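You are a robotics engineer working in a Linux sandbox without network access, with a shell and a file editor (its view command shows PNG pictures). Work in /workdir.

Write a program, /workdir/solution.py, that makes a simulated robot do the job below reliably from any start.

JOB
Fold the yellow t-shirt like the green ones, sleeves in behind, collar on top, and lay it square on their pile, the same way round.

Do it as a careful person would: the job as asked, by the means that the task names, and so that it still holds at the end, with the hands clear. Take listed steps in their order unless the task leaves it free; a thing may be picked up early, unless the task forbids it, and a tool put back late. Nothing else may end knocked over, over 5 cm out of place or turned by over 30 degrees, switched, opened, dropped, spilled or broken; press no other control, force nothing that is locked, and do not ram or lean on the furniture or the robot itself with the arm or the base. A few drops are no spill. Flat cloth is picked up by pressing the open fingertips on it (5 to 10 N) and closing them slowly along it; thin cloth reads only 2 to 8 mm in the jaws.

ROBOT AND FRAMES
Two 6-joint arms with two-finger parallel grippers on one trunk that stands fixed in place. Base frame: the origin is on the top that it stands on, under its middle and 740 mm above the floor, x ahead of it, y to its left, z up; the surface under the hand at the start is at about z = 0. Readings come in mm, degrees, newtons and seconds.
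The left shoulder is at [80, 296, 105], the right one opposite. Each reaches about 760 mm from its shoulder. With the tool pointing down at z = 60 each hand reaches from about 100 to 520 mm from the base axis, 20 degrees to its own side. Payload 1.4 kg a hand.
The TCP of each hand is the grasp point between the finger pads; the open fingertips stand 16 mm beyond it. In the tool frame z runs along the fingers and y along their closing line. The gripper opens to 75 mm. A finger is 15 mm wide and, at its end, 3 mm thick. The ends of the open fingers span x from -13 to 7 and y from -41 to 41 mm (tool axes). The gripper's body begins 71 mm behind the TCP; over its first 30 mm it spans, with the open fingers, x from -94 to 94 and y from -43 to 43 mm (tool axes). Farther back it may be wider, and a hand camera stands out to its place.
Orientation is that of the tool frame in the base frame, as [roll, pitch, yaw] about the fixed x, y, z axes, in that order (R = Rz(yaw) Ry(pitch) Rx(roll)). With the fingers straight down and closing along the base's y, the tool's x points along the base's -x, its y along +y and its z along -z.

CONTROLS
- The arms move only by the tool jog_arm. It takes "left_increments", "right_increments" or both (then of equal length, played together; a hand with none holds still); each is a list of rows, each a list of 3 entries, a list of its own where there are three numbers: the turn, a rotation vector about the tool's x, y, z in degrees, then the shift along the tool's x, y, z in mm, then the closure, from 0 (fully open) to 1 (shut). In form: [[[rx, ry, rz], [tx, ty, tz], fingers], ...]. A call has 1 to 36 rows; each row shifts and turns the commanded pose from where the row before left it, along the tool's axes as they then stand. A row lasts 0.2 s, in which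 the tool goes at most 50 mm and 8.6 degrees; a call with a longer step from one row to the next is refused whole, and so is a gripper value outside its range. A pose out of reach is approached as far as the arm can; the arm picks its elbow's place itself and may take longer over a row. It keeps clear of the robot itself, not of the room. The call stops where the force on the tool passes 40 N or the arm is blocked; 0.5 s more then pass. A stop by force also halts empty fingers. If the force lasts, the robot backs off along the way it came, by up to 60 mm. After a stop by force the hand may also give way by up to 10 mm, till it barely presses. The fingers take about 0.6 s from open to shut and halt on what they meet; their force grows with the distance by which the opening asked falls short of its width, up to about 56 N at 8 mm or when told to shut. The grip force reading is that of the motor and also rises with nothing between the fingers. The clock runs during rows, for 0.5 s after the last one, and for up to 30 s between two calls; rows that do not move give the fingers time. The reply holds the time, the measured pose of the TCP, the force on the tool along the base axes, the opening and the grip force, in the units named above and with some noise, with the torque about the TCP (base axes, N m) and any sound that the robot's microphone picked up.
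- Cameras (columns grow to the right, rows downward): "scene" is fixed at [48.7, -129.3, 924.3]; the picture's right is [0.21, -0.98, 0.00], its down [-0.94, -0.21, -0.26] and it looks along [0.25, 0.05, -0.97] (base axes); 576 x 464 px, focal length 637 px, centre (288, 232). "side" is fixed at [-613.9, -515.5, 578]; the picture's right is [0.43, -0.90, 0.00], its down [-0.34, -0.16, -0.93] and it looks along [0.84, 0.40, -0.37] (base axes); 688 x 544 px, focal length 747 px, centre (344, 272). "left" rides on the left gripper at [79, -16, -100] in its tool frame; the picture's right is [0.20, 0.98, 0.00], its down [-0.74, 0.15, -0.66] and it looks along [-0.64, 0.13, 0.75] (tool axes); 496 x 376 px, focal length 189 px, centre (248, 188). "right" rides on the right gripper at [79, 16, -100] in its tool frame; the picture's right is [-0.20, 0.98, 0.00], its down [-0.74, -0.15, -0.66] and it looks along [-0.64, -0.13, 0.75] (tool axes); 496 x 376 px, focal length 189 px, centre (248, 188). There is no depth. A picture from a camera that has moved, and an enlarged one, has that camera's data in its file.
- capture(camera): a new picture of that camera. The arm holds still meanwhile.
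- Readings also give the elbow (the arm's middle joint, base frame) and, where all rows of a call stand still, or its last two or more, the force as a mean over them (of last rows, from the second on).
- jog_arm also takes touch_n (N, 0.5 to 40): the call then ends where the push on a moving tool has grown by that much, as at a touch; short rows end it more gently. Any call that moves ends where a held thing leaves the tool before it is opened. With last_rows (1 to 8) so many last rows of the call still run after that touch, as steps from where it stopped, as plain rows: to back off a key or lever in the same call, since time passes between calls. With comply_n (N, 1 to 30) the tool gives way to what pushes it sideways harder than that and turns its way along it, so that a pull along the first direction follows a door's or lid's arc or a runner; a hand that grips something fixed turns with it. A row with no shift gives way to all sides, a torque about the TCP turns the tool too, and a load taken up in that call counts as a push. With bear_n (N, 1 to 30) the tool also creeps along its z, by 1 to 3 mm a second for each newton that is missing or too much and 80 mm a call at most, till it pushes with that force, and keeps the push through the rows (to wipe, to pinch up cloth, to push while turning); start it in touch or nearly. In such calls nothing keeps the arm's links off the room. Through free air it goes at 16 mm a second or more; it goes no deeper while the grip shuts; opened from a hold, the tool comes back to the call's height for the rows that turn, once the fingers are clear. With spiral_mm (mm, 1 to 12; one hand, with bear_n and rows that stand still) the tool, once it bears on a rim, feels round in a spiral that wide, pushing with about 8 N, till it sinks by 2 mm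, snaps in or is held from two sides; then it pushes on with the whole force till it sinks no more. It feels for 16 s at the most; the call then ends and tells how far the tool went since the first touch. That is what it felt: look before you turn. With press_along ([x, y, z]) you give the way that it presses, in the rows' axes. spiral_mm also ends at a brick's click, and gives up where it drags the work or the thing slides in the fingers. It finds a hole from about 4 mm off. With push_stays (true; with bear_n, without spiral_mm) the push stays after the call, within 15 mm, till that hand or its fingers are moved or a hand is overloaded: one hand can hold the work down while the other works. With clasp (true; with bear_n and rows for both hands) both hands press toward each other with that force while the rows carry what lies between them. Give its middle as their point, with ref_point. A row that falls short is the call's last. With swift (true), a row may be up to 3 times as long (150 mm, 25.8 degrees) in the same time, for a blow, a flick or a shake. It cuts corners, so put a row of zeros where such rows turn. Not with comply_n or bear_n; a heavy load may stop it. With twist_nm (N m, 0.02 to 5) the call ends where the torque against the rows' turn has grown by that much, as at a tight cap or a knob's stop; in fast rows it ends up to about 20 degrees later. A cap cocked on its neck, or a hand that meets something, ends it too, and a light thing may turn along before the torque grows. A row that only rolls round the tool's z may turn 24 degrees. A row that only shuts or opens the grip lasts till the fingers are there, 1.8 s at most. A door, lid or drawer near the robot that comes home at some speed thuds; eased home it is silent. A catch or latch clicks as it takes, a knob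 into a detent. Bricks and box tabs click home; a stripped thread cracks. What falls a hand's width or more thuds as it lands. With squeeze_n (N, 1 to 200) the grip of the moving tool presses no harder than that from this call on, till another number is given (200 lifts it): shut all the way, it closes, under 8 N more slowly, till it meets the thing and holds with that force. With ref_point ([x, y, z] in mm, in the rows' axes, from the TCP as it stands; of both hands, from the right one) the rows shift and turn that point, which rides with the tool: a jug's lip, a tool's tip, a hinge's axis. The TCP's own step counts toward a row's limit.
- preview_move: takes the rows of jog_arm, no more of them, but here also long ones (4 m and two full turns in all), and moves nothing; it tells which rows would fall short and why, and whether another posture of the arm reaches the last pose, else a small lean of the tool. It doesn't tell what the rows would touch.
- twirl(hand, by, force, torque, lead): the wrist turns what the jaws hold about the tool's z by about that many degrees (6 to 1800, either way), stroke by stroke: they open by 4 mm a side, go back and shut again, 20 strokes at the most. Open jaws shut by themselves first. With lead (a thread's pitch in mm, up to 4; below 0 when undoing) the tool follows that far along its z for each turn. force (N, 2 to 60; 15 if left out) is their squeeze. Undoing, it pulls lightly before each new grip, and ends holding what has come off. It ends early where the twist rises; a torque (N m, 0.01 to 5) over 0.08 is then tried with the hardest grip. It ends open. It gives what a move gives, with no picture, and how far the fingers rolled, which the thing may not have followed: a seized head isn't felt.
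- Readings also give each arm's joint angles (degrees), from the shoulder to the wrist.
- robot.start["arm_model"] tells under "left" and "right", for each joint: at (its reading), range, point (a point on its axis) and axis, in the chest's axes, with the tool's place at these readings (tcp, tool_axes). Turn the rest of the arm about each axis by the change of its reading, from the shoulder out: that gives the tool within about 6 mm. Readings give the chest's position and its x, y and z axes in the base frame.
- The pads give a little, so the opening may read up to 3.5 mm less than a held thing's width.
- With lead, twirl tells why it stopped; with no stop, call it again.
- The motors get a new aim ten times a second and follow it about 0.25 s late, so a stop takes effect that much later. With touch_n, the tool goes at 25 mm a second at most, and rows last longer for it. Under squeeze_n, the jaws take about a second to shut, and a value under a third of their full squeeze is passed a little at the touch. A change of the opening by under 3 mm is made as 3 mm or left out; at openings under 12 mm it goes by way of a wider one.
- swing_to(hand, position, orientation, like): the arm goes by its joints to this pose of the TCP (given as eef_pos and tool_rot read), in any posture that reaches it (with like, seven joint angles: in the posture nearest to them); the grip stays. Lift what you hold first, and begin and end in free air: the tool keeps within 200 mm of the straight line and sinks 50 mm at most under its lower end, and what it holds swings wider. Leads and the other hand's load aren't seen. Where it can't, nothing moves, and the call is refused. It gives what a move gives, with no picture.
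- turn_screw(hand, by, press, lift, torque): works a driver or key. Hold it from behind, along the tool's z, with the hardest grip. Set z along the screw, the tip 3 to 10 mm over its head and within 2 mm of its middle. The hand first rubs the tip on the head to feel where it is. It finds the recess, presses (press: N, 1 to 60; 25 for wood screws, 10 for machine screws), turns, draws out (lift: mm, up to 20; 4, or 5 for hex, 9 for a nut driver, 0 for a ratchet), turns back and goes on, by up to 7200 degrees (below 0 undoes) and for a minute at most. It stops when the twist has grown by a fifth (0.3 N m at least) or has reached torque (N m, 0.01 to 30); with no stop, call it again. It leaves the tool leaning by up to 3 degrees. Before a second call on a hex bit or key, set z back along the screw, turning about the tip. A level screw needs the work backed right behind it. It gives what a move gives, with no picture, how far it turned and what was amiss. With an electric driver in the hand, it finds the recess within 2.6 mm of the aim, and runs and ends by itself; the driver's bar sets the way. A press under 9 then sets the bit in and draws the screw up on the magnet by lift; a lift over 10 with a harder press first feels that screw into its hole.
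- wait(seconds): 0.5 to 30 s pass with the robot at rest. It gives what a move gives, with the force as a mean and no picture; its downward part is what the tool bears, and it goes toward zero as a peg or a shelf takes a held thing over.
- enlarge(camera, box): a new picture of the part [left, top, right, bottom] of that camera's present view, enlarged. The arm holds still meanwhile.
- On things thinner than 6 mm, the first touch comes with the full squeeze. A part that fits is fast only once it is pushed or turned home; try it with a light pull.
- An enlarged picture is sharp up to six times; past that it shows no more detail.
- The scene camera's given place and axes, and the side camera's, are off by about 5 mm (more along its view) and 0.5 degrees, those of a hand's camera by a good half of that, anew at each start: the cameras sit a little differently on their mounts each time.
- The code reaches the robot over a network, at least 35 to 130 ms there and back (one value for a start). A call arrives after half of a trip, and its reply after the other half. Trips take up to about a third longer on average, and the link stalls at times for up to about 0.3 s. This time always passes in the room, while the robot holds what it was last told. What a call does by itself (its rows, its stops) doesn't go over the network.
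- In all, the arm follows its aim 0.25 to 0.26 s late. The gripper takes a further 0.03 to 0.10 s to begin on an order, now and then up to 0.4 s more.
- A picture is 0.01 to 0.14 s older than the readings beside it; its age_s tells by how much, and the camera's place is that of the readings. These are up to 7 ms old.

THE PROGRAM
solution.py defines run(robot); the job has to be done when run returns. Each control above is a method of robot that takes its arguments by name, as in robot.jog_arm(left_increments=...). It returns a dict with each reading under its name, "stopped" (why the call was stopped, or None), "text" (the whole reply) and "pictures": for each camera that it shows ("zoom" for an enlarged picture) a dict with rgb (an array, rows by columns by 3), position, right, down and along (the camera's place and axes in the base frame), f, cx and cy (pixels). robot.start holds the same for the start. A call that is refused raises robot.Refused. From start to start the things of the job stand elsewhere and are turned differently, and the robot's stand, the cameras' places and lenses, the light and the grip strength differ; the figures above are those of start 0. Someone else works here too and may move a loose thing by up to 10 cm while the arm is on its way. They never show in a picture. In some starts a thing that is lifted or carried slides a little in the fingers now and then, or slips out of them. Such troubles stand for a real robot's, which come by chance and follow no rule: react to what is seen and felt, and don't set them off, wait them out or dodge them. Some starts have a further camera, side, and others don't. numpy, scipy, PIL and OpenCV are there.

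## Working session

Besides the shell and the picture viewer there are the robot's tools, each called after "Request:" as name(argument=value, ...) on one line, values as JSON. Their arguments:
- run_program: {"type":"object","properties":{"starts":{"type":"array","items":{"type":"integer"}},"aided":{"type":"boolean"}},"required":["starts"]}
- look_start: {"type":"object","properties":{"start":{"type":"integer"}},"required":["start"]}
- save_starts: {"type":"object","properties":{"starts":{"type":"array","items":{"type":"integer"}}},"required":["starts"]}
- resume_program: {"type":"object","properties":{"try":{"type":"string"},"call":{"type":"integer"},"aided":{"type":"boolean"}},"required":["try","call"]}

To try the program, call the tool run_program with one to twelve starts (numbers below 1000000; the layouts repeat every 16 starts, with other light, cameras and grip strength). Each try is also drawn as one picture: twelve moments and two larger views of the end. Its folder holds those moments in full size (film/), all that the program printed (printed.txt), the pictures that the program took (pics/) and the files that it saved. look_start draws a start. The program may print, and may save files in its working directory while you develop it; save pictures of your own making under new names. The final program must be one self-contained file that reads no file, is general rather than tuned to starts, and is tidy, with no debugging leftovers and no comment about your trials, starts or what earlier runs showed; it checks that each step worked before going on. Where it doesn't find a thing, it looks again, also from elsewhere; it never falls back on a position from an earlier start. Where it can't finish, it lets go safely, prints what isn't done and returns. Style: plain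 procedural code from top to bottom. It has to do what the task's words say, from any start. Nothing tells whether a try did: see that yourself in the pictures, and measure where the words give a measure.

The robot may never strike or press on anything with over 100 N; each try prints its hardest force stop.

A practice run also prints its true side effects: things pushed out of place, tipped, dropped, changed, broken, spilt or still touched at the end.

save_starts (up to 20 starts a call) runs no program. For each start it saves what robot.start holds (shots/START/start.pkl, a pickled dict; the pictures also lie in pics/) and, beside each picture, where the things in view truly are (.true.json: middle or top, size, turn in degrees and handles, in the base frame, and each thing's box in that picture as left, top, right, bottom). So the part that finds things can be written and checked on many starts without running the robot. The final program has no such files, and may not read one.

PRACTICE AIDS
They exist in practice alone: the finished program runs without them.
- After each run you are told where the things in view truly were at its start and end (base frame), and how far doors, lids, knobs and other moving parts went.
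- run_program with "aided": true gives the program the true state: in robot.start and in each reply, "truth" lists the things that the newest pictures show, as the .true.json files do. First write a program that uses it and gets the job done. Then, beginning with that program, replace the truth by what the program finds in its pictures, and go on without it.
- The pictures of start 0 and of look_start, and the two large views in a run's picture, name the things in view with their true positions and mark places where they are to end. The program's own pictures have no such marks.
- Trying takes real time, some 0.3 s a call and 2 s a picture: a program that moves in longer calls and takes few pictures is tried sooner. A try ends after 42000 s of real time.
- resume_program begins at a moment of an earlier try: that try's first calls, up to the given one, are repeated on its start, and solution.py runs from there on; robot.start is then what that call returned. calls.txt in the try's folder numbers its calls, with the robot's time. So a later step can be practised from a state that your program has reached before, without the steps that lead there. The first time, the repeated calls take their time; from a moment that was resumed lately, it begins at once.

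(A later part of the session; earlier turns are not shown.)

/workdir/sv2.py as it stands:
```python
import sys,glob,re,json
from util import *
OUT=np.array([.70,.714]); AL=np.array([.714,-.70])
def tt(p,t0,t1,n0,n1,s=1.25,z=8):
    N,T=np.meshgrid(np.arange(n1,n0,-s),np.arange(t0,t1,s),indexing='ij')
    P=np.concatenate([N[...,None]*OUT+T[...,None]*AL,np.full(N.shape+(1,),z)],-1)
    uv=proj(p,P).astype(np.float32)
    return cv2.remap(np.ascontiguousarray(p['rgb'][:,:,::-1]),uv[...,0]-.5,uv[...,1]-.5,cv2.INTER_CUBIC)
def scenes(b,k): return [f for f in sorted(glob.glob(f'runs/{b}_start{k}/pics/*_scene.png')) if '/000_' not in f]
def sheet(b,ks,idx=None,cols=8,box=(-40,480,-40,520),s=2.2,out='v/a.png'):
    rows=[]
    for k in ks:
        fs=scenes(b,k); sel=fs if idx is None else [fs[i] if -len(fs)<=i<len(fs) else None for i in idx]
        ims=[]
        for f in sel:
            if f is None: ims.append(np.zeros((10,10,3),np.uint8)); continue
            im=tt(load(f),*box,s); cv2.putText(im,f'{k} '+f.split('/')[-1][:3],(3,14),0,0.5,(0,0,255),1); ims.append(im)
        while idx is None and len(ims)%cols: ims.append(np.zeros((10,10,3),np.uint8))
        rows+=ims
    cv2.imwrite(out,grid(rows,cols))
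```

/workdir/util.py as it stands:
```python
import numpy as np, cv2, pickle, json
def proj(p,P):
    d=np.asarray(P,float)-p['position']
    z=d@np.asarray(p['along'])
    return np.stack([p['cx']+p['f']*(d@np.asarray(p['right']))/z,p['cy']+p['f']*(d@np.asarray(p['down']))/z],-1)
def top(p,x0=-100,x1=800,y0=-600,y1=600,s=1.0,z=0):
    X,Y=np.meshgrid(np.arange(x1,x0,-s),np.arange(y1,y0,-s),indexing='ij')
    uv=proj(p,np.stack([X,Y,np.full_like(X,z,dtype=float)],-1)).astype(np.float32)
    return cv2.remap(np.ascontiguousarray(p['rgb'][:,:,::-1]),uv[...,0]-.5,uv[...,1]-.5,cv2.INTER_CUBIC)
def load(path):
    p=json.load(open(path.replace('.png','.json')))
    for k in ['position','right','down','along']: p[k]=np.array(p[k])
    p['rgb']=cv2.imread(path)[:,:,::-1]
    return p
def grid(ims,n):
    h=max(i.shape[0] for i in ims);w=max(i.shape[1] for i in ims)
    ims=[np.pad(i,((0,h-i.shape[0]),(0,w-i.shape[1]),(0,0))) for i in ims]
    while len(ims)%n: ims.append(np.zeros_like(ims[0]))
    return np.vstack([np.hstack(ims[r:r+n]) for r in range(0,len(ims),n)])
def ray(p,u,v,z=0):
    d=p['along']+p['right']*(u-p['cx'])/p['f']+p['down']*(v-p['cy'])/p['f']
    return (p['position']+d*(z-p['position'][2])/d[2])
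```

```bash
cd /workdir && sed -n 39,130p exp_016.py; python - <<'E'
from sv2 import *
ims=[]
for k in [0,1,2,3,5,7,10,11]:
    fs=sorted(glob.glob(f'runs/016_start{k}/pics/*zoom.png'))
    for f in fs[-4:]:
        im=tt(load(f),20,420,-20,520,2.0); cv2.putText(im,f'{k} '+f.split('/')[-1][:3],(3,14),0,0.5,(0,0,255),1); ims.append(im)
cv2.imwrite('v/a.png',grid(ims,8))
E
```

```text
def half_fold(robot,shirt,body,length=228):
    hem,axis=body['hem'],body['axis']; c=left_of(axis); P=shirt['points']
    e=edges_along(P,hem,axis,[25.0])[0]; wishes={}; line=body['length']-length
    mid=np.nanmean(edges_along(P,hem,axis,np.arange(300,380,10)))
    for hand,u in (('left',e[0]+14),('right',e[1]-14)):
        v0=edges_along(P,hem,-c,[-u])[0,0]+14
        wishes[hand]=(hem+axis*v0+c*u,heading(axis),90,hem+axis*(2*line-v0)+c*(u-e.mean()+mid))
    g=take(robot,wishes,shirt,deeper={'left':(axis+c)*8,'right':(axis-c)*8})
    move(robot,leaned_apart({h:arc(h,g[h],wishes[h][3]+offset[h],26.0,0.36) for h in g}),speed=170); show('half')
    let_go(robot,g,away={h:axis*15 for h in g},gap=20)
def box(shirt,axis):
    P=shirt['points']; c0=P.mean(0); best=None
    for a in np.arange(-20,21,1.0):
        d=toward(heading(axis)+a); q=np.stack([(P-c0)@d,(P-c0)@left_of(d)],1); lo,hi=np.percentile(q,[1,99],axis=0)
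        if best is None or np.prod(hi-lo)<best[0]: best=(np.prod(hi-lo),d,c0+d*(lo+hi)[0]/2+left_of(d)*(lo+hi)[1]/2,(hi-lo)/0.98)
    log('box',best[2].round(),round(heading(best[1])),best[3].round(),round(shirt['area']/np.prod(best[3]),2))
    return best[2],best[1],best[3]
def job(robot,v):
    move(robot,{'left':[ready('left'),parked('left')],'right':[changed(aim['right'],(250,-250),130)]},speed=300)
    pinch(robot,{'right':G('right',(168,-183),130,45,z=19)},gap=45,press=False)
    move(robot,{'right':[H('right',(185,-170),120),H('right',(290,-40,),420),H('right',(300,60),510),H('right',(320,190),490),H('right',(250,-275),25)]},speed=260)
    T=truth(robot); look(robot,(300,0),290)
    d=unit(T[3,:2]-aim['right'][:2])
    take(robot,{'left':(T[3,:2]-d*22,heading(d),90,None)},deeper={'left':-d*10})
    tc=210; w=205; far,near,top=440,90,340
    move(robot,{'left':[H('left',tn(tc-w,300),300),H('left',tn(tc-w,far-30),top+40),H('left',tn(tc-w,far),top+20),H('left',tn(tc-w,far),top+20)],'right':[H('right',tn(tc+w,250),300),H('right',tn(tc+w,far-30),top+40),H('right',tn(tc+w,far),top+20)]},speed=240,rest=2)
    move(robot,{h:[H(h,tn(tc-s*w,far-25),top),H(h,tn(tc-s*w+10,near+15),20)] for h,s in SIDE.items()},speed=260)
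    let_go(robot,SIDE)
    T=truth(robot); look(robot)
    a,b=sorted(T[:2,:2],key=lambda p:p@TT); e=unit(b-a); f=left_of(e)
    if np.linalg.norm(a-b)<250: raise Unfinished('not open')
    ins=17
    take(robot,{'left':(a+e*ins-f*ins,heading(f),90,None),'right':(b-e*ins-f*ins,heading(f),90,None)},deeper={'left':(e-f)*8,'right':(-e-f)*8})
    w=141
    move(robot,{h:[H(h,aim[h][:2]-N*20,80),H(h,tn(tc-s*w,250),400),H(h,tn(tc-s*w,80),480)] for h,s in SIDE.items()},speed=260,rest=2)
    move(robot,{h:[H(h,tn(tc-s*w,30),450),H(h,tn(tc-s*w,438),12)] for h,s in SIDE.items()},speed=260)
    let_go(robot,SIDE,away={'left':N*8,'right':N*8})
    shirt=look(robot); body=body_frame(shirt,-N); r=robot.capture(camera='scene'); T=truth(robot)
    off=T[:2,:2].mean(0)-body['hem']; log('scene off',off.round(),body['width'].round(),body['length'].round())
    for h in SIDE: offset[h]=np.clip(off,-15,15)
    for s in (-1,1):
        side_fold(robot,shirt,body,s)
        shirt=look(robot)
    log(np.round(edges_along(shirt['points'],body['hem'],body['axis'],np.arange(20,400,50))).T.tolist())
    half_fold(robot,shirt,body_frame(shirt,-N))
    shirt=look(robot,tn(tc,160),200); c,d,(L,W)=box(shirt,N); truth(robot)
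    g=[t for t in robot.start['truth'] if 'green' in t['name'] and t['centre'][2]>20][0]
    pc=np.array(g['centre'][:2]); pd=toward(g['yaw']+90); pl=left_of(pd)
    if v%3!=1:
        xy=c+d*(L/2-(14 if v%3==0 else 18))
        end=pc-pd*(L/2-14)
        ch=[p for _,p in grip_choices('right',xy,heading(d)+(0 if v%3==0 else 90),15) if v%3 or p[5]>0]
        grip=changed(ch[0],closure=1.0)
        if not pinch(robot,{'right':grip},shirt): raise Unfinished('fold grip')
        turn=wrap(heading(pd)-heading(d))
        C=lambda p,z,k:changed(q:=carried('right',grip,p,z,1,turn*k),spin=np.clip(q[5],-110,110))
        move(robot,{'right':[C(xy,20,0),C(xy-d*50,140,0),C(xy-d*90,L+50,0)]},speed=160,rest=2)
        for cam in ('scene','left'): robot.capture(camera=cam)
        if 'side' in robot.start['pictures']: robot.enlarge(camera='side',box=[150,50,600,400])
        move(robot,{'right':[C(pc+pd*(L/2+25),L+75,1)]},speed=160,rest=3)
        move(robot,{'right':[C(pc+pd*(L/2),L+45,1),C(end,42+22,1)]},speed=160); show('placed',['right'])
        let_go(robot,['right'],away={'right':-pd*12},gap=24)
    else:
        l=left_of(d)
        wishes={h:(c+d*(L/2-14)+l*s*(W/2-15),heading(d),90,tn(tc-s*75,400)) for h,s in SIDE.items()}
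        g=take(robot,wishes,shirt,deeper={h:-d*10 for h in SIDE})
        w=W/2-15
        R=lambda pts:leaned_apart({h:[carried(h,g[h],tn(tc-s*w,n),z,1) for n,z in pts] for h,s in SIDE.items()})
        n0=c@N+L/2-14
        move(robot,R([(n0,20),(n0-50,140),(n0-60,L+30),(400,L+40)]),speed=160,rest=3)
        move(robot,R([(385,L),(400-L-10,22)]),speed=160)
        let_go(robot,SIDE,away={h:-N*12 for h in SIDE})
        shirt=look(robot,tn(tc,290),200); c,d,(L,W)=box(shirt,N); truth(robot)
        d0=unit(-d*L-left_of(d)*W); d1=unit(-pd*L-pl*W); reach=np.hypot(L,W)/2-22
        xy=c+d0*reach; end=pc+d1*reach
        grip=changed(G('right',xy,heading(d0)+90,30),closure=1.0)
        if not pinch(robot,{'right':grip},shirt): raise Unfinished('corner grip')
        from scipy.interpolate import CubicHermiteSpline as CH
        a,b=xy-d0*190,end-d1*190; k=np.linalg.norm(b-a); sp=CH([0,1],[a,b],[d0*k,d1*k]); route=[]
        for s_ in np.linspace(0,1,15)[1:]:
            t=unit(sp(s_,1)); p=sp(s_)+t*190; q=carried('right',grip,p,min(25+300*s_,85,64+150*(1-s_)),1,wrap(heading(t)-heading(d0)))
            route.append(changed(q,spin=np.clip(q[5],-110,110)))
        move(robot,{'right':route},speed=120); show('placed',['right'])
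        let_go(robot,['right'],away={'right':d1*12},gap=24)
    truth(robot); look(robot,pc,200)
    view=within_reach('right',[*(pc-unit(pc-foot('right')[:2])*60),200,0,0,0,0])[0]
    move(robot,{'right':[changed(aim['right'],z=200),view]},speed=300); robot.capture(camera='right')
def run(robot):
    last.update(robot.start)
    for h in SIDE: aim[h]=measured(h)
    try: job(robot,variant(robot))
    except Unfinished as e: log('UNFINISHED',str(e)[:150])
```

View /workdir/v/a.png

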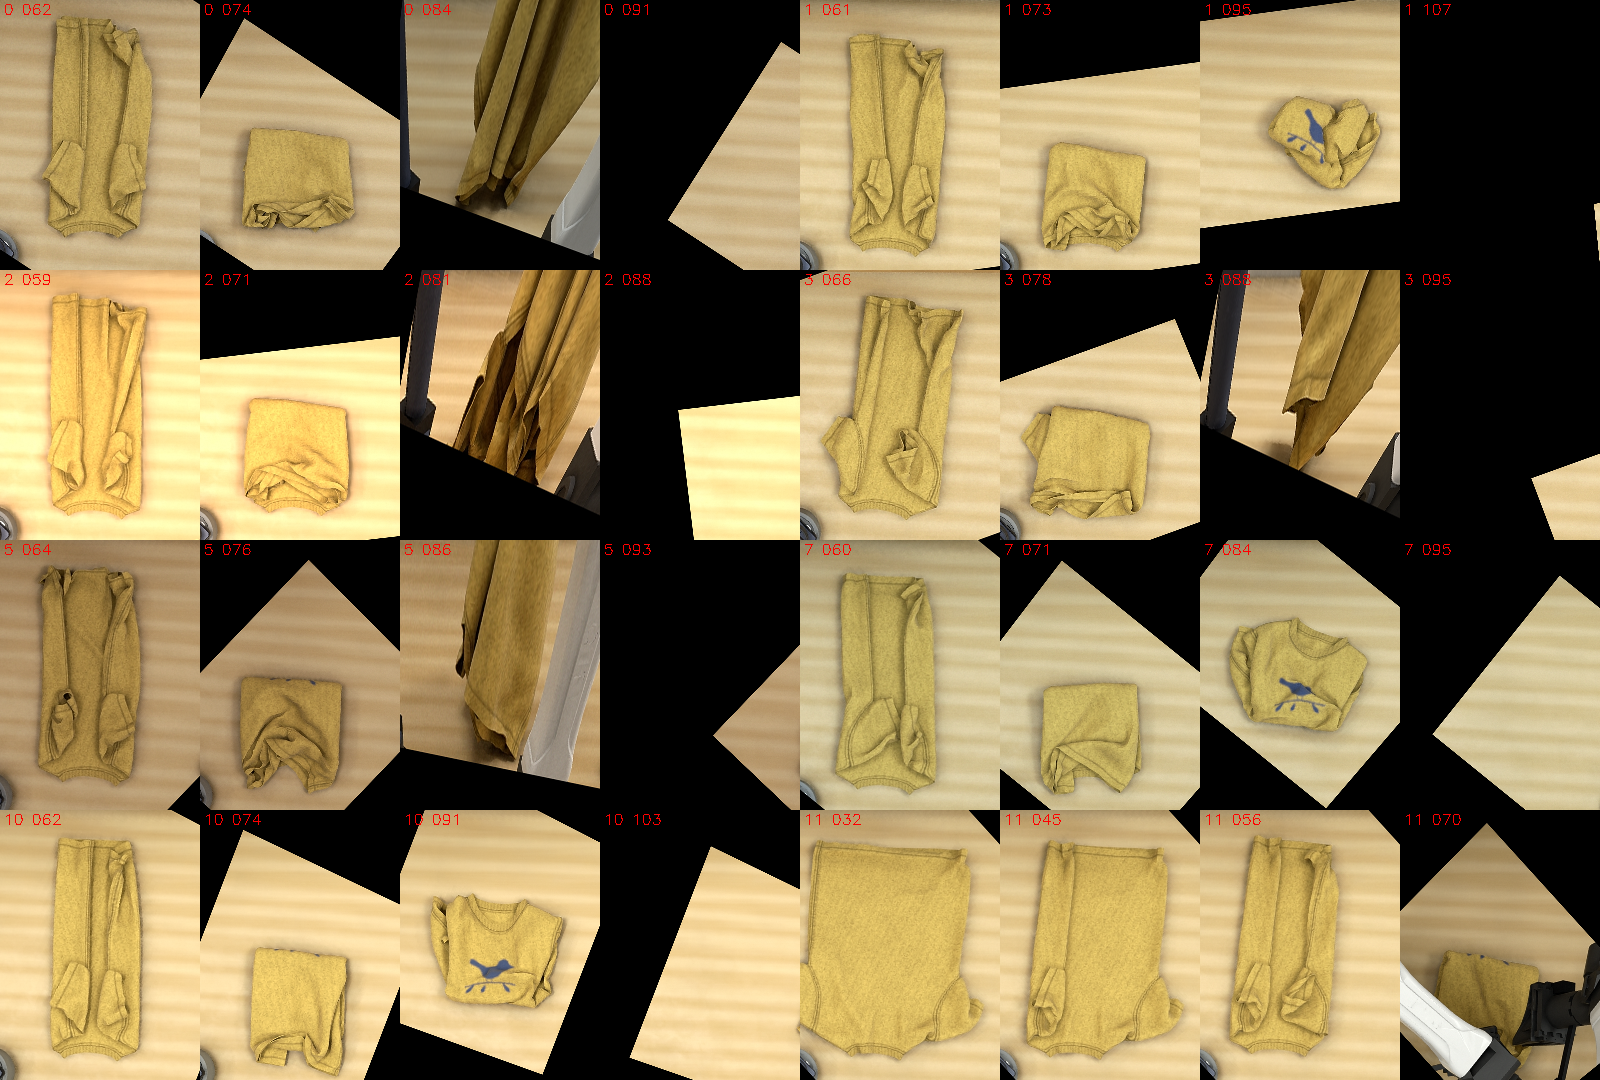

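```bash
cd /workdir && python - <<'E'
from sv2 import *
ims=[]
for b in ['011','012','013','014','015']:
    fs=[f for f in sorted(glob.glob(f'runs/{b}_start9/pics/*.png')) if 'zoom' in f]
    for f in fs[-3:]:
        im=tt(load(f),20,420,-20,520,1.6); cv2.putText(im,f'{b} '+f.split('/')[-1][:3],(3,14),0,0.5,(0,0,255),1); ims.append(im)
for k in range(12):
    fs=[f for f in sorted(glob.glob(f'runs/010_start{k}/pics/*.png')) if 'zoom' in f]
    for f in fs[-1:]:
        im=tt(load(f),20,420,-20,520,1.6); cv2.putText(im,f'010 {k} '+f.split('/')[-1][:3],(3,14),0,0.5,(0,0,255),1); ims.append(im)
cv2.imwrite('v/a.png',grid(ims,7))
E
for b in 014 015; do echo == $b; awk '/^def job/,0' runs/${b}_start9/solution.py | head -40 | cut -c1-220; done
```

```text
== 014
== 015
```

View /workdir/v/a.png

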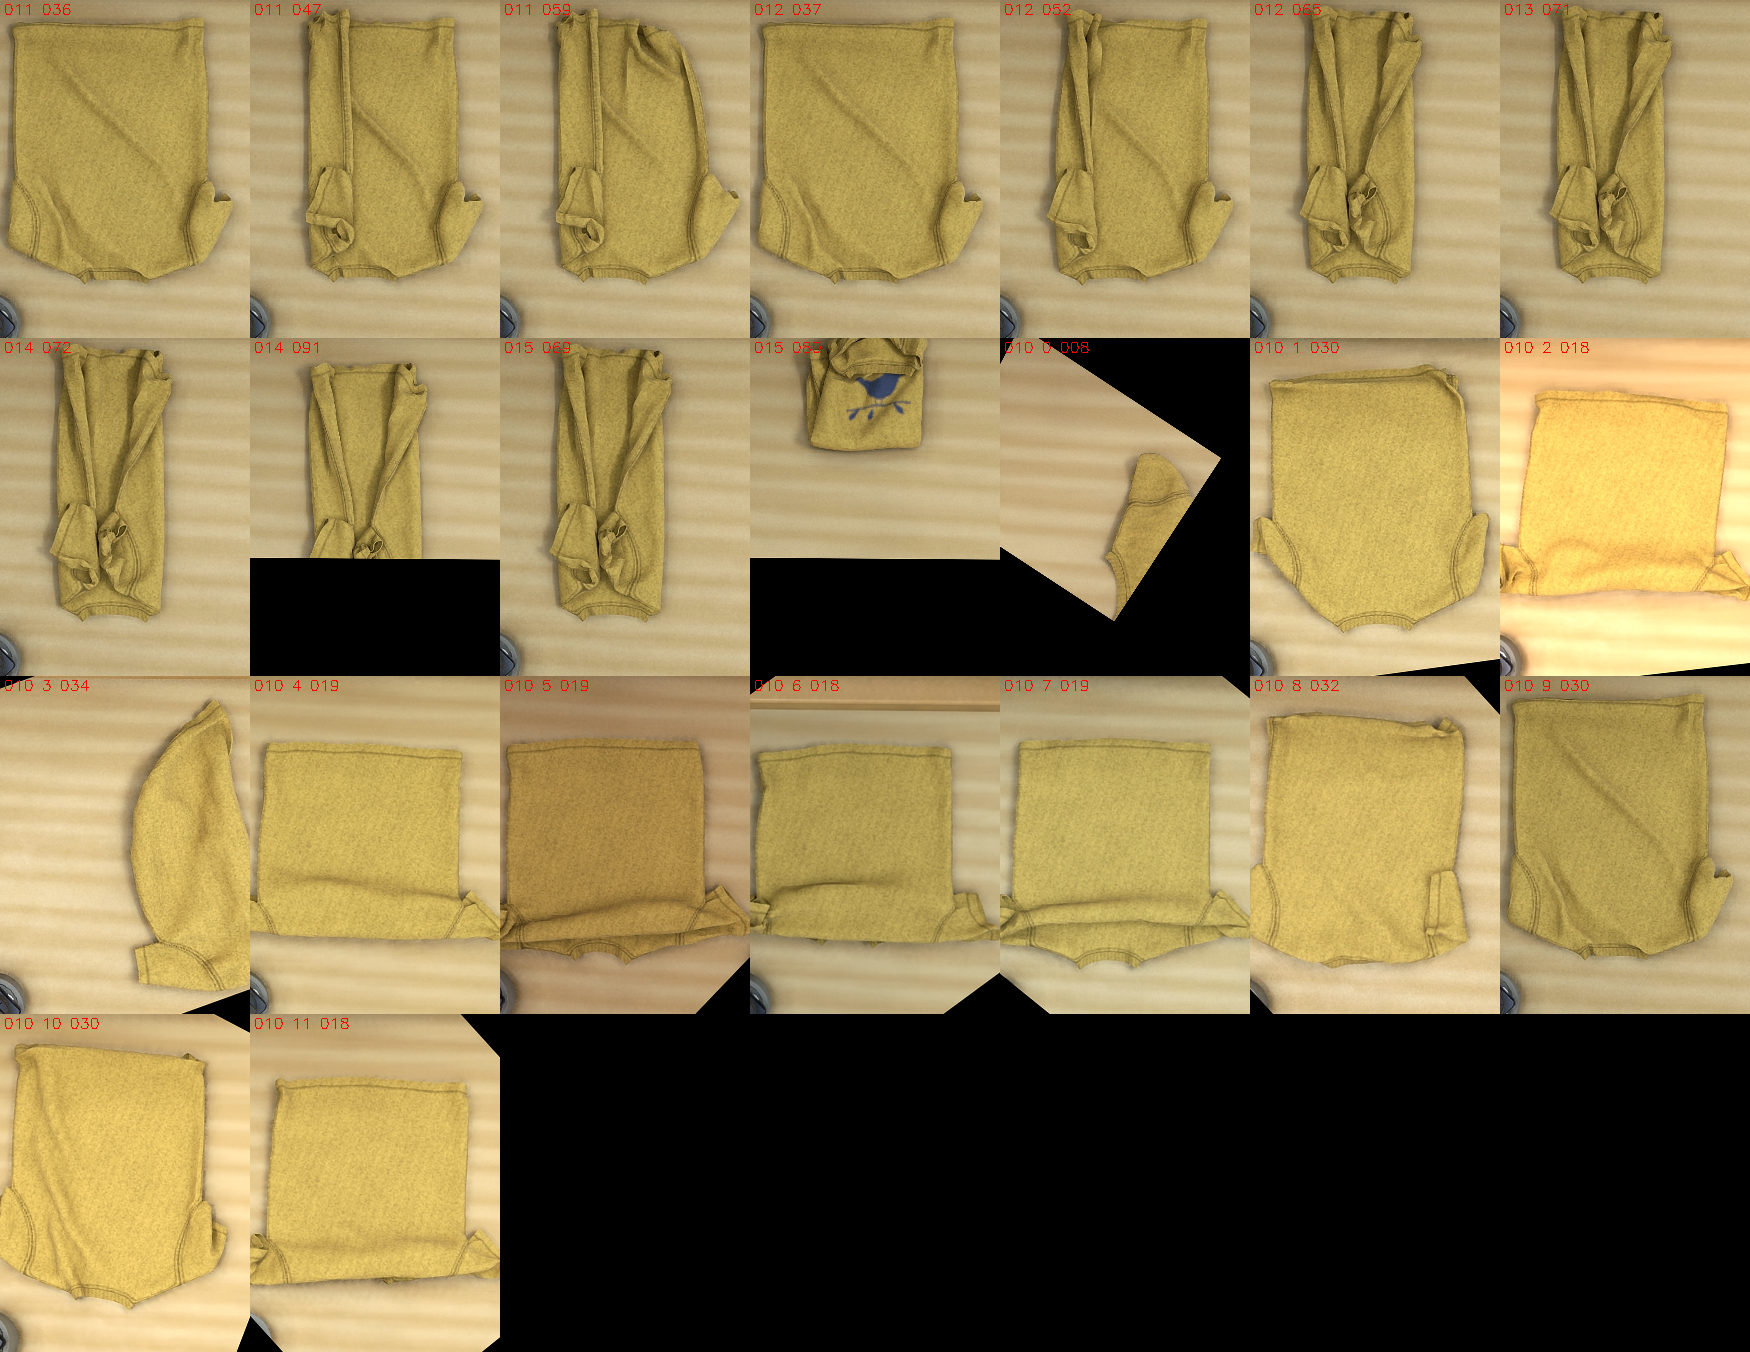

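```bash
cd /workdir && tail -22 runs/018_start24/log.txt | cut -c1-260; ls runs/018_start24/pics/*.png | tail -9; python - <<'E'
from sv2 import *
ims=[]
for k in (24,18,21):
    fs=sorted(glob.glob(f'runs/018_start{k}/pics/*.png'))[-6:]
    for f in fs:
        im=cv2.imread(f); im=cv2.resize(im,(330,250),interpolation=cv2.INTER_AREA); cv2.putText(im,f'{k} '+f.split('/')[-1][:-4],(3,14),0,0.5,(0,0,255),1); ims.append(im)
cv2.imwrite('v/a.png',grid(ims,6))
E
```

```text
  pinch 137.2 l [460,149,6,6,-1,27] e[9,10,23] gap 4.6
  half 140.9 l [217,-72,39,-4,17,-19] e[-4,1,3] gap 4.6
   truth [[[214,-80,27],[208,-97,28],[298,-18,7],[192,-40,17]],[172,-119,2],0.28,65]
BOX 145.6 [254. -39.] -138 [234. 176.] 0.99 8
   truth [[[214,-80,27],[208,-97,28],[298,-18,7],[192,-40,17]],[172,-119,2],0.28,65]
PILE 148.9 [ 413. -270.  290.   45.  -15.   90.    1.] [ 475.6 -338.9   36.6   -2.8    7.2    1.3] 1.11 2.2
  crease left -114 88
  crease right -108 79
  hover 152.6 l [280,94,23,12,-1,0] e[-8,7,3] gap 41.2 r [371,-20,24,-1,34,91] e[-2,-4,4] gap 42.0
  edge left -6.5 [290.  83.   9.]
  edge right 7.5 [375. -16.   4.]
  edge left 1.5 [285.  74.  10.]
  pinch 157.8 l [279,63,10,17,1,2] e[12,0,21] gap 6.1 r [361,-20,3,4,38,93] e[6,12,22] gap 2.6
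TURN [480. 350.] 38 [-3. -2. -1.  0.  1.] [array([653.,  46., 271.,  66.,  -5.,  31.,   1.]), array([731., -55., 271.,  81.,  10.,  72.,   1.]), array([ 462., -101.,   26.,   32.,   16.,    9.,    1.]), array([ 539., -202.,   36.,   13.,   35.,   72.,    1.])]
  turned 165.4 l [461,-107,37,34,14,9] e[-1,-5,11] gap 1.7 r [550,-198,57,18,35,72] e[11,4,21] gap 2.3
   truth [[[593,-22,5],[653,-106,8],[628,-123,22],[613,-15,1]],[693,-58,2],0.3,68]
  tow True [ 458. -373.] [-101.  -46.] [ 461. -391.   69.]
  tow True [ 401. -460.] [-99. -40.] [ 406. -483.   55.]
  placed 177.0 r [347,-574,60,1,26,2] e[4,6,6] gap 2.3
   truth [[[432,-348,5],[473,-412,30],[460,-448,51],[455,-333,1]],[502,-433,2],0.3,70]
BOX 181.8 [ 374. -432.] 18 [215. 234.] 0.89 16
FINAL [-137.  -14.] -19
runs/018_start24/pics/110_left.png
runs/018_start24/pics/111_right.png
runs/018_start24/pics/113_left.png
runs/018_start24/pics/117_right.png
runs/018_start24/pics/121_scene.png
runs/018_start24/pics/123_right.png
runs/018_start24/pics/125_right.png
runs/018_start24/pics/127_right.png
runs/018_start24/pics/132_right.png
```

View /workdir/v/a.png

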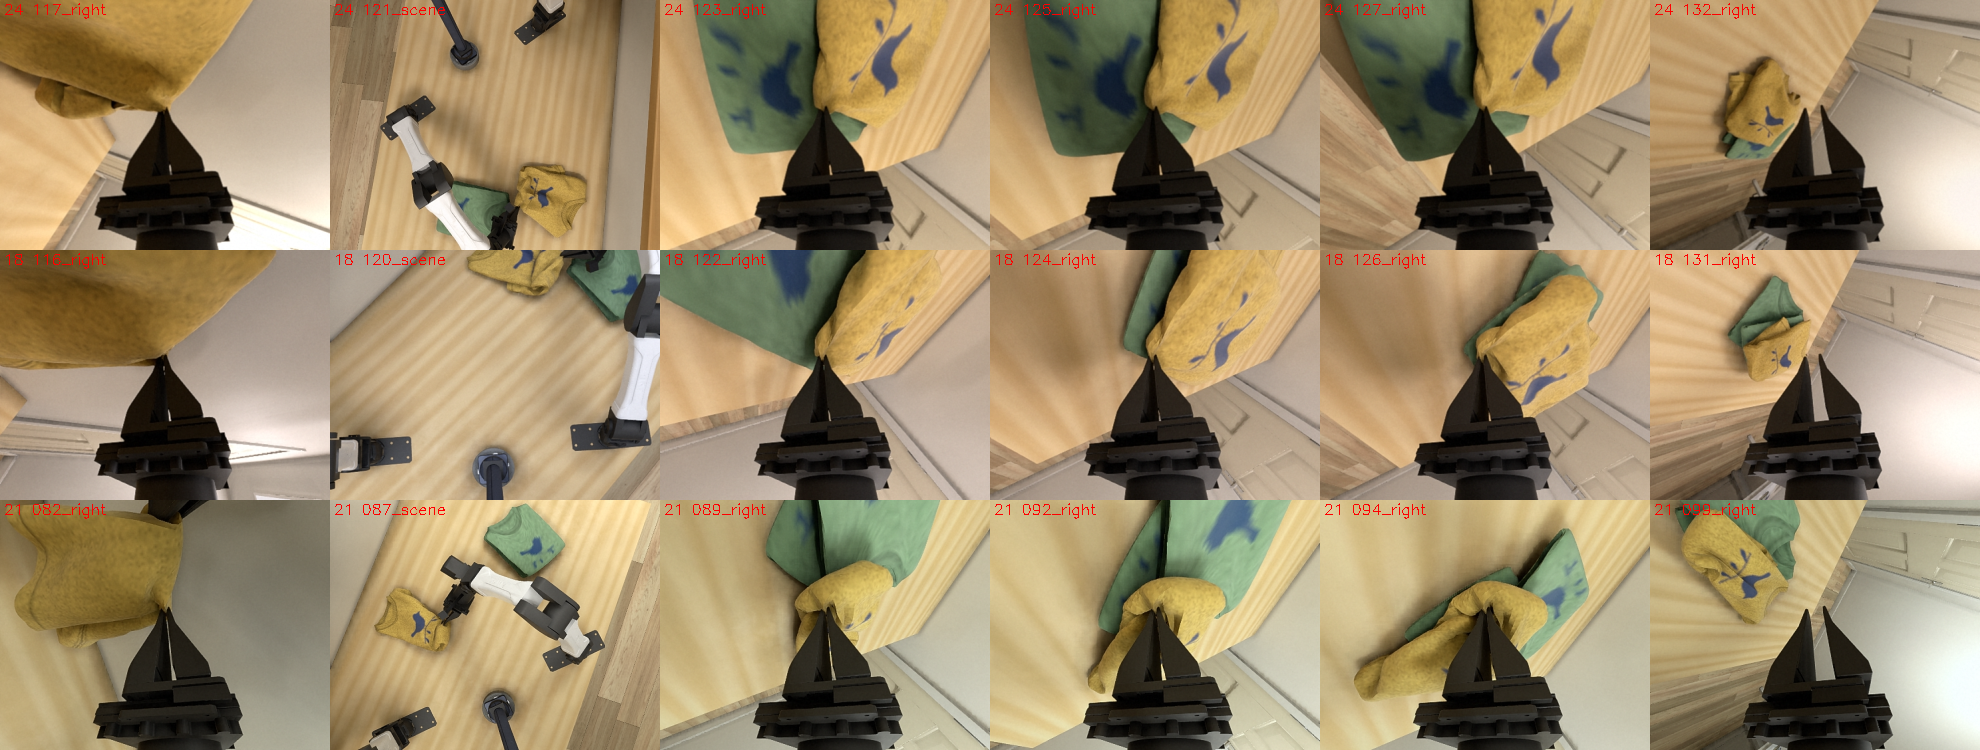

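```bash
cd /workdir && python - <<'E'
from sv2 import *
ims=[]
for k in (0,2,3,5):
    fs=sorted(glob.glob(f'runs/016_start{k}/pics/*.png'))
    z=[f for f in fs if 'zoom' in f]
    for f in (z[-2],[f for f in fs if 'left' in f][-1],z[-1],fs[-1]):
        im=cv2.imread(f); im=cv2.resize(im,(330,int(330*im.shape[0]/im.shape[1])),interpolation=cv2.INTER_AREA)[:300]; cv2.putText(im,f'{k} '+f.split('/')[-1][:-4],(3,14),0,0.5,(0,0,255),1); ims.append(im)
cv2.imwrite('v/a.png',grid(ims,4))
ims=[]
for k in (1,2,5,6,7,9,10,11):
    fs=sorted(glob.glob(f'runs/017_start{k}/pics/*.png'))
    sc=[f for f in fs if 'scene' in f]; r=[f for f in fs if 'right' in f]
    im=tt(load(sc[-2]),60,380,-20,340,1.3); ims.append(im)
    im=tt(load(sc[-1]),130,620,100,500,1.5); ims.append(im)
    im=tt(load(r[-1]),430,790,-170,250,1.5,z=50); cv2.putText(im,f'{k}',(3,14),0,0.5,(0,0,255),1);ims.append(im)
cv2.imwrite('v/b.png',grid(ims,6))
E
```

```text
(no output)
```

View /workdir/v/a.png

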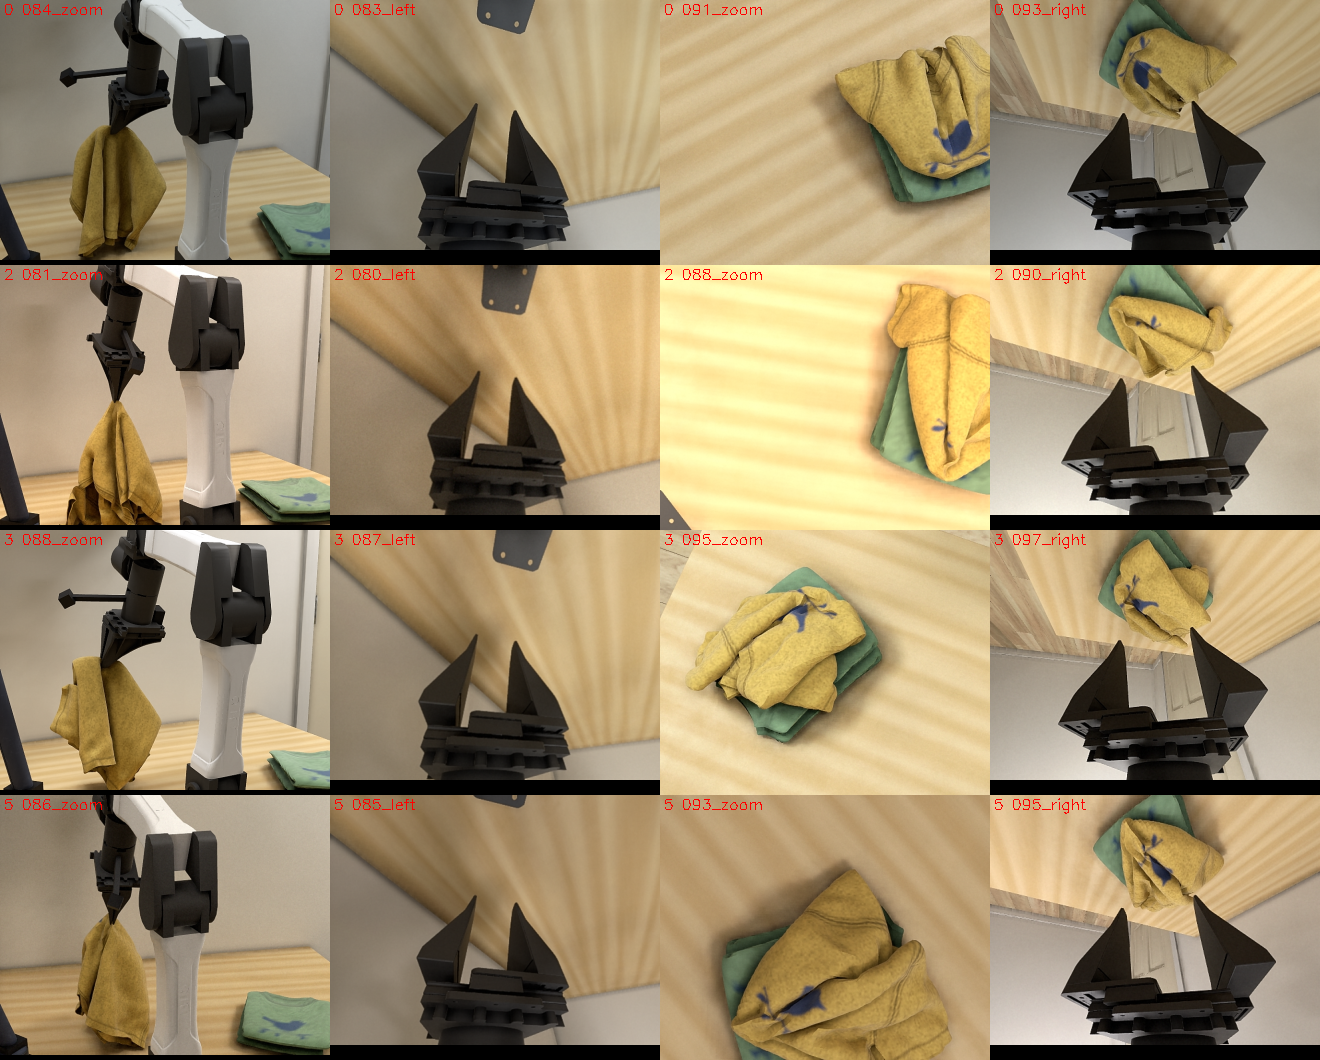

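View /workdir/v/b.png

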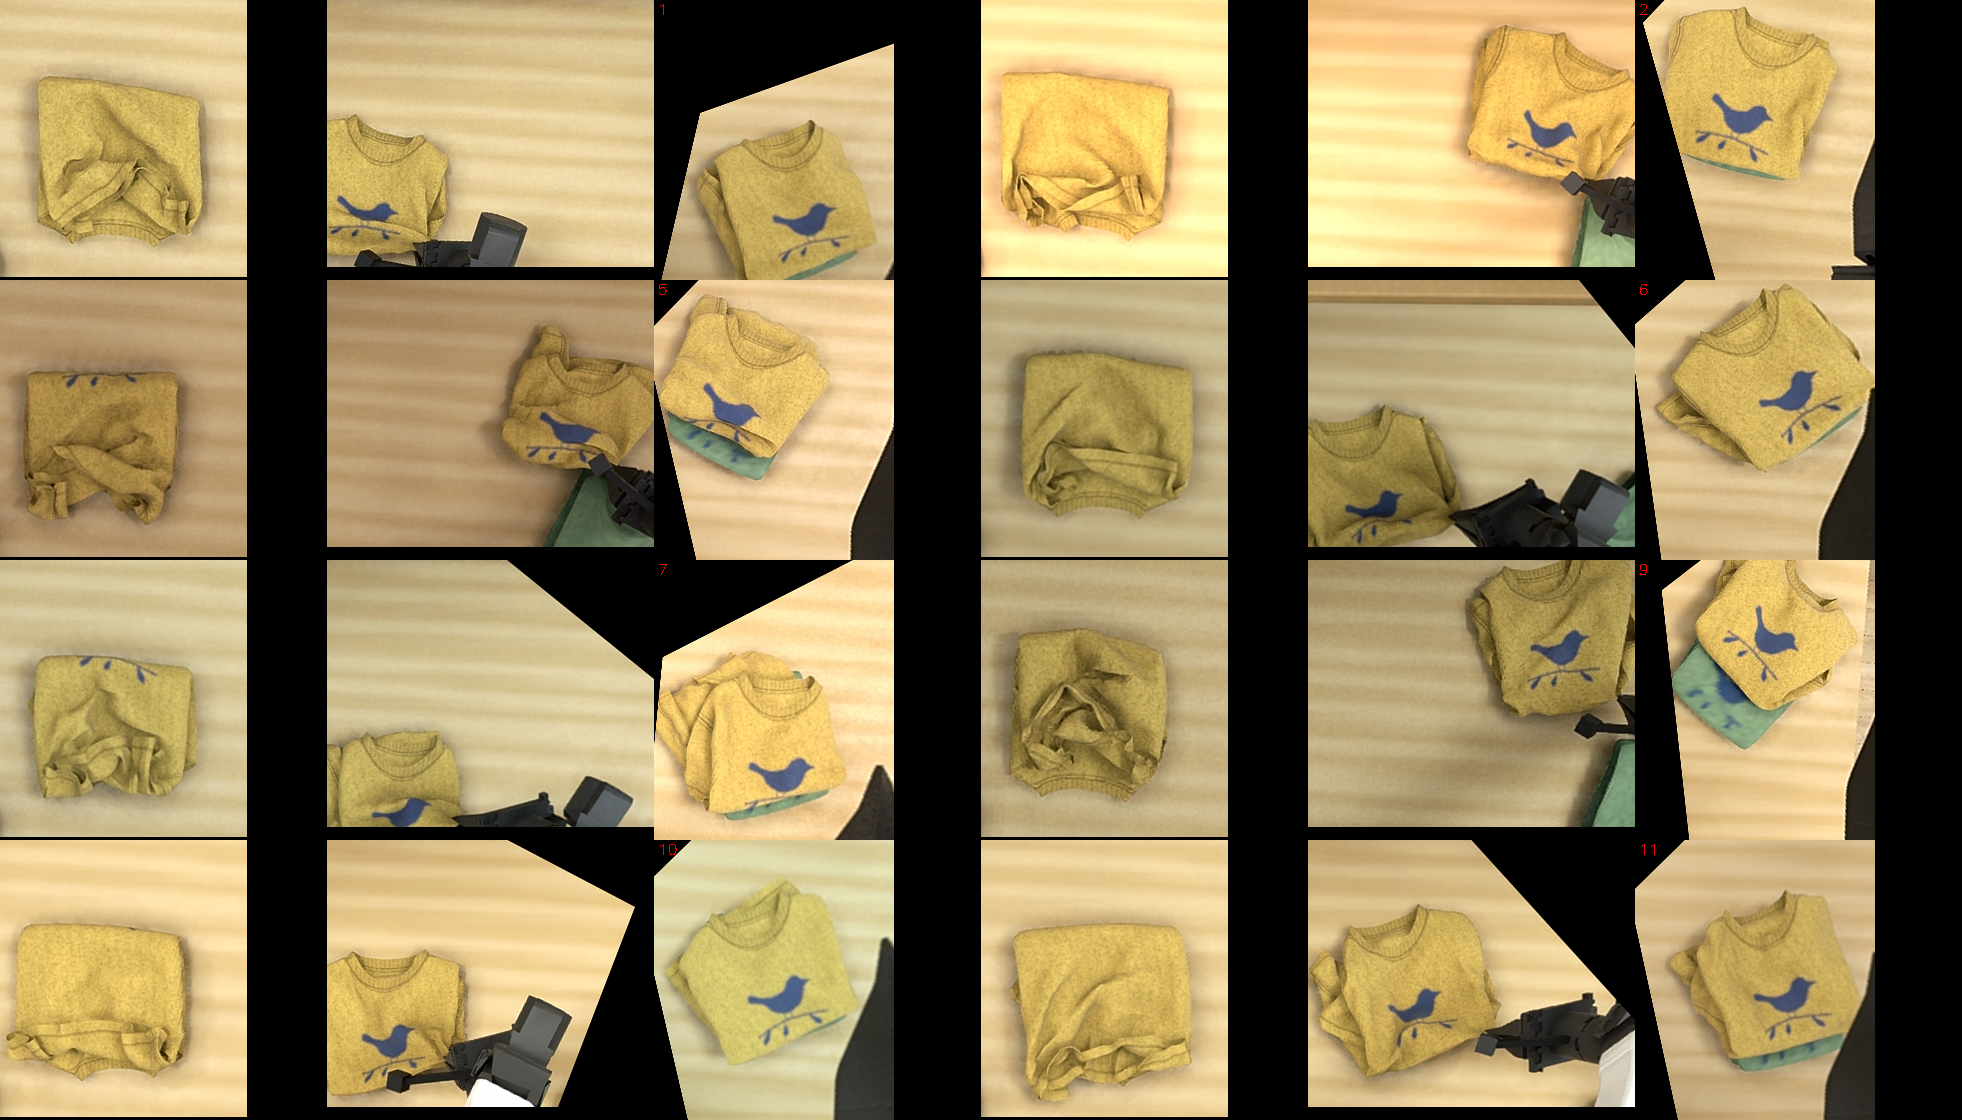

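```bash
cd /workdir && python - <<'E'
from sv2 import *
ims=[]
for k in (1,6,10,11):
    fs=sorted(glob.glob(f'runs/017_start{k}/pics/*.png'))
    sc=[f for f in fs if 'scene' in f]; r=[f for f in fs if 'right' in f]; z=[f for f in fs if 'zoom' in f]
    ims.append(tt(load(sc[-3]),70,350,-20,480,1.25))
    ims.append(cv2.resize(cv2.imread(r[-3]),(496,376)))
    im=cv2.imread(z[-1]); ims.append(cv2.resize(im,(496,int(496*im.shape[0]/im.shape[1])),interpolation=cv2.INTER_AREA)[:400])
    ims.append(tt(load(r[-1]),460,760,-200,250,0.9,z=50)[50:450] if k!=1 else tt(load(r[-1]),460,760,-220,140,0.9,z=50))
rows=[np.hstack([np.pad(i,((0,400-i.shape[0]),(0,0),(0,0))) for i in ims[4*j:4*j+4]]) for j in range(4)]
cv2.imwrite('v/b.png',np.vstack(rows))
E
```

```text
(no output)
```

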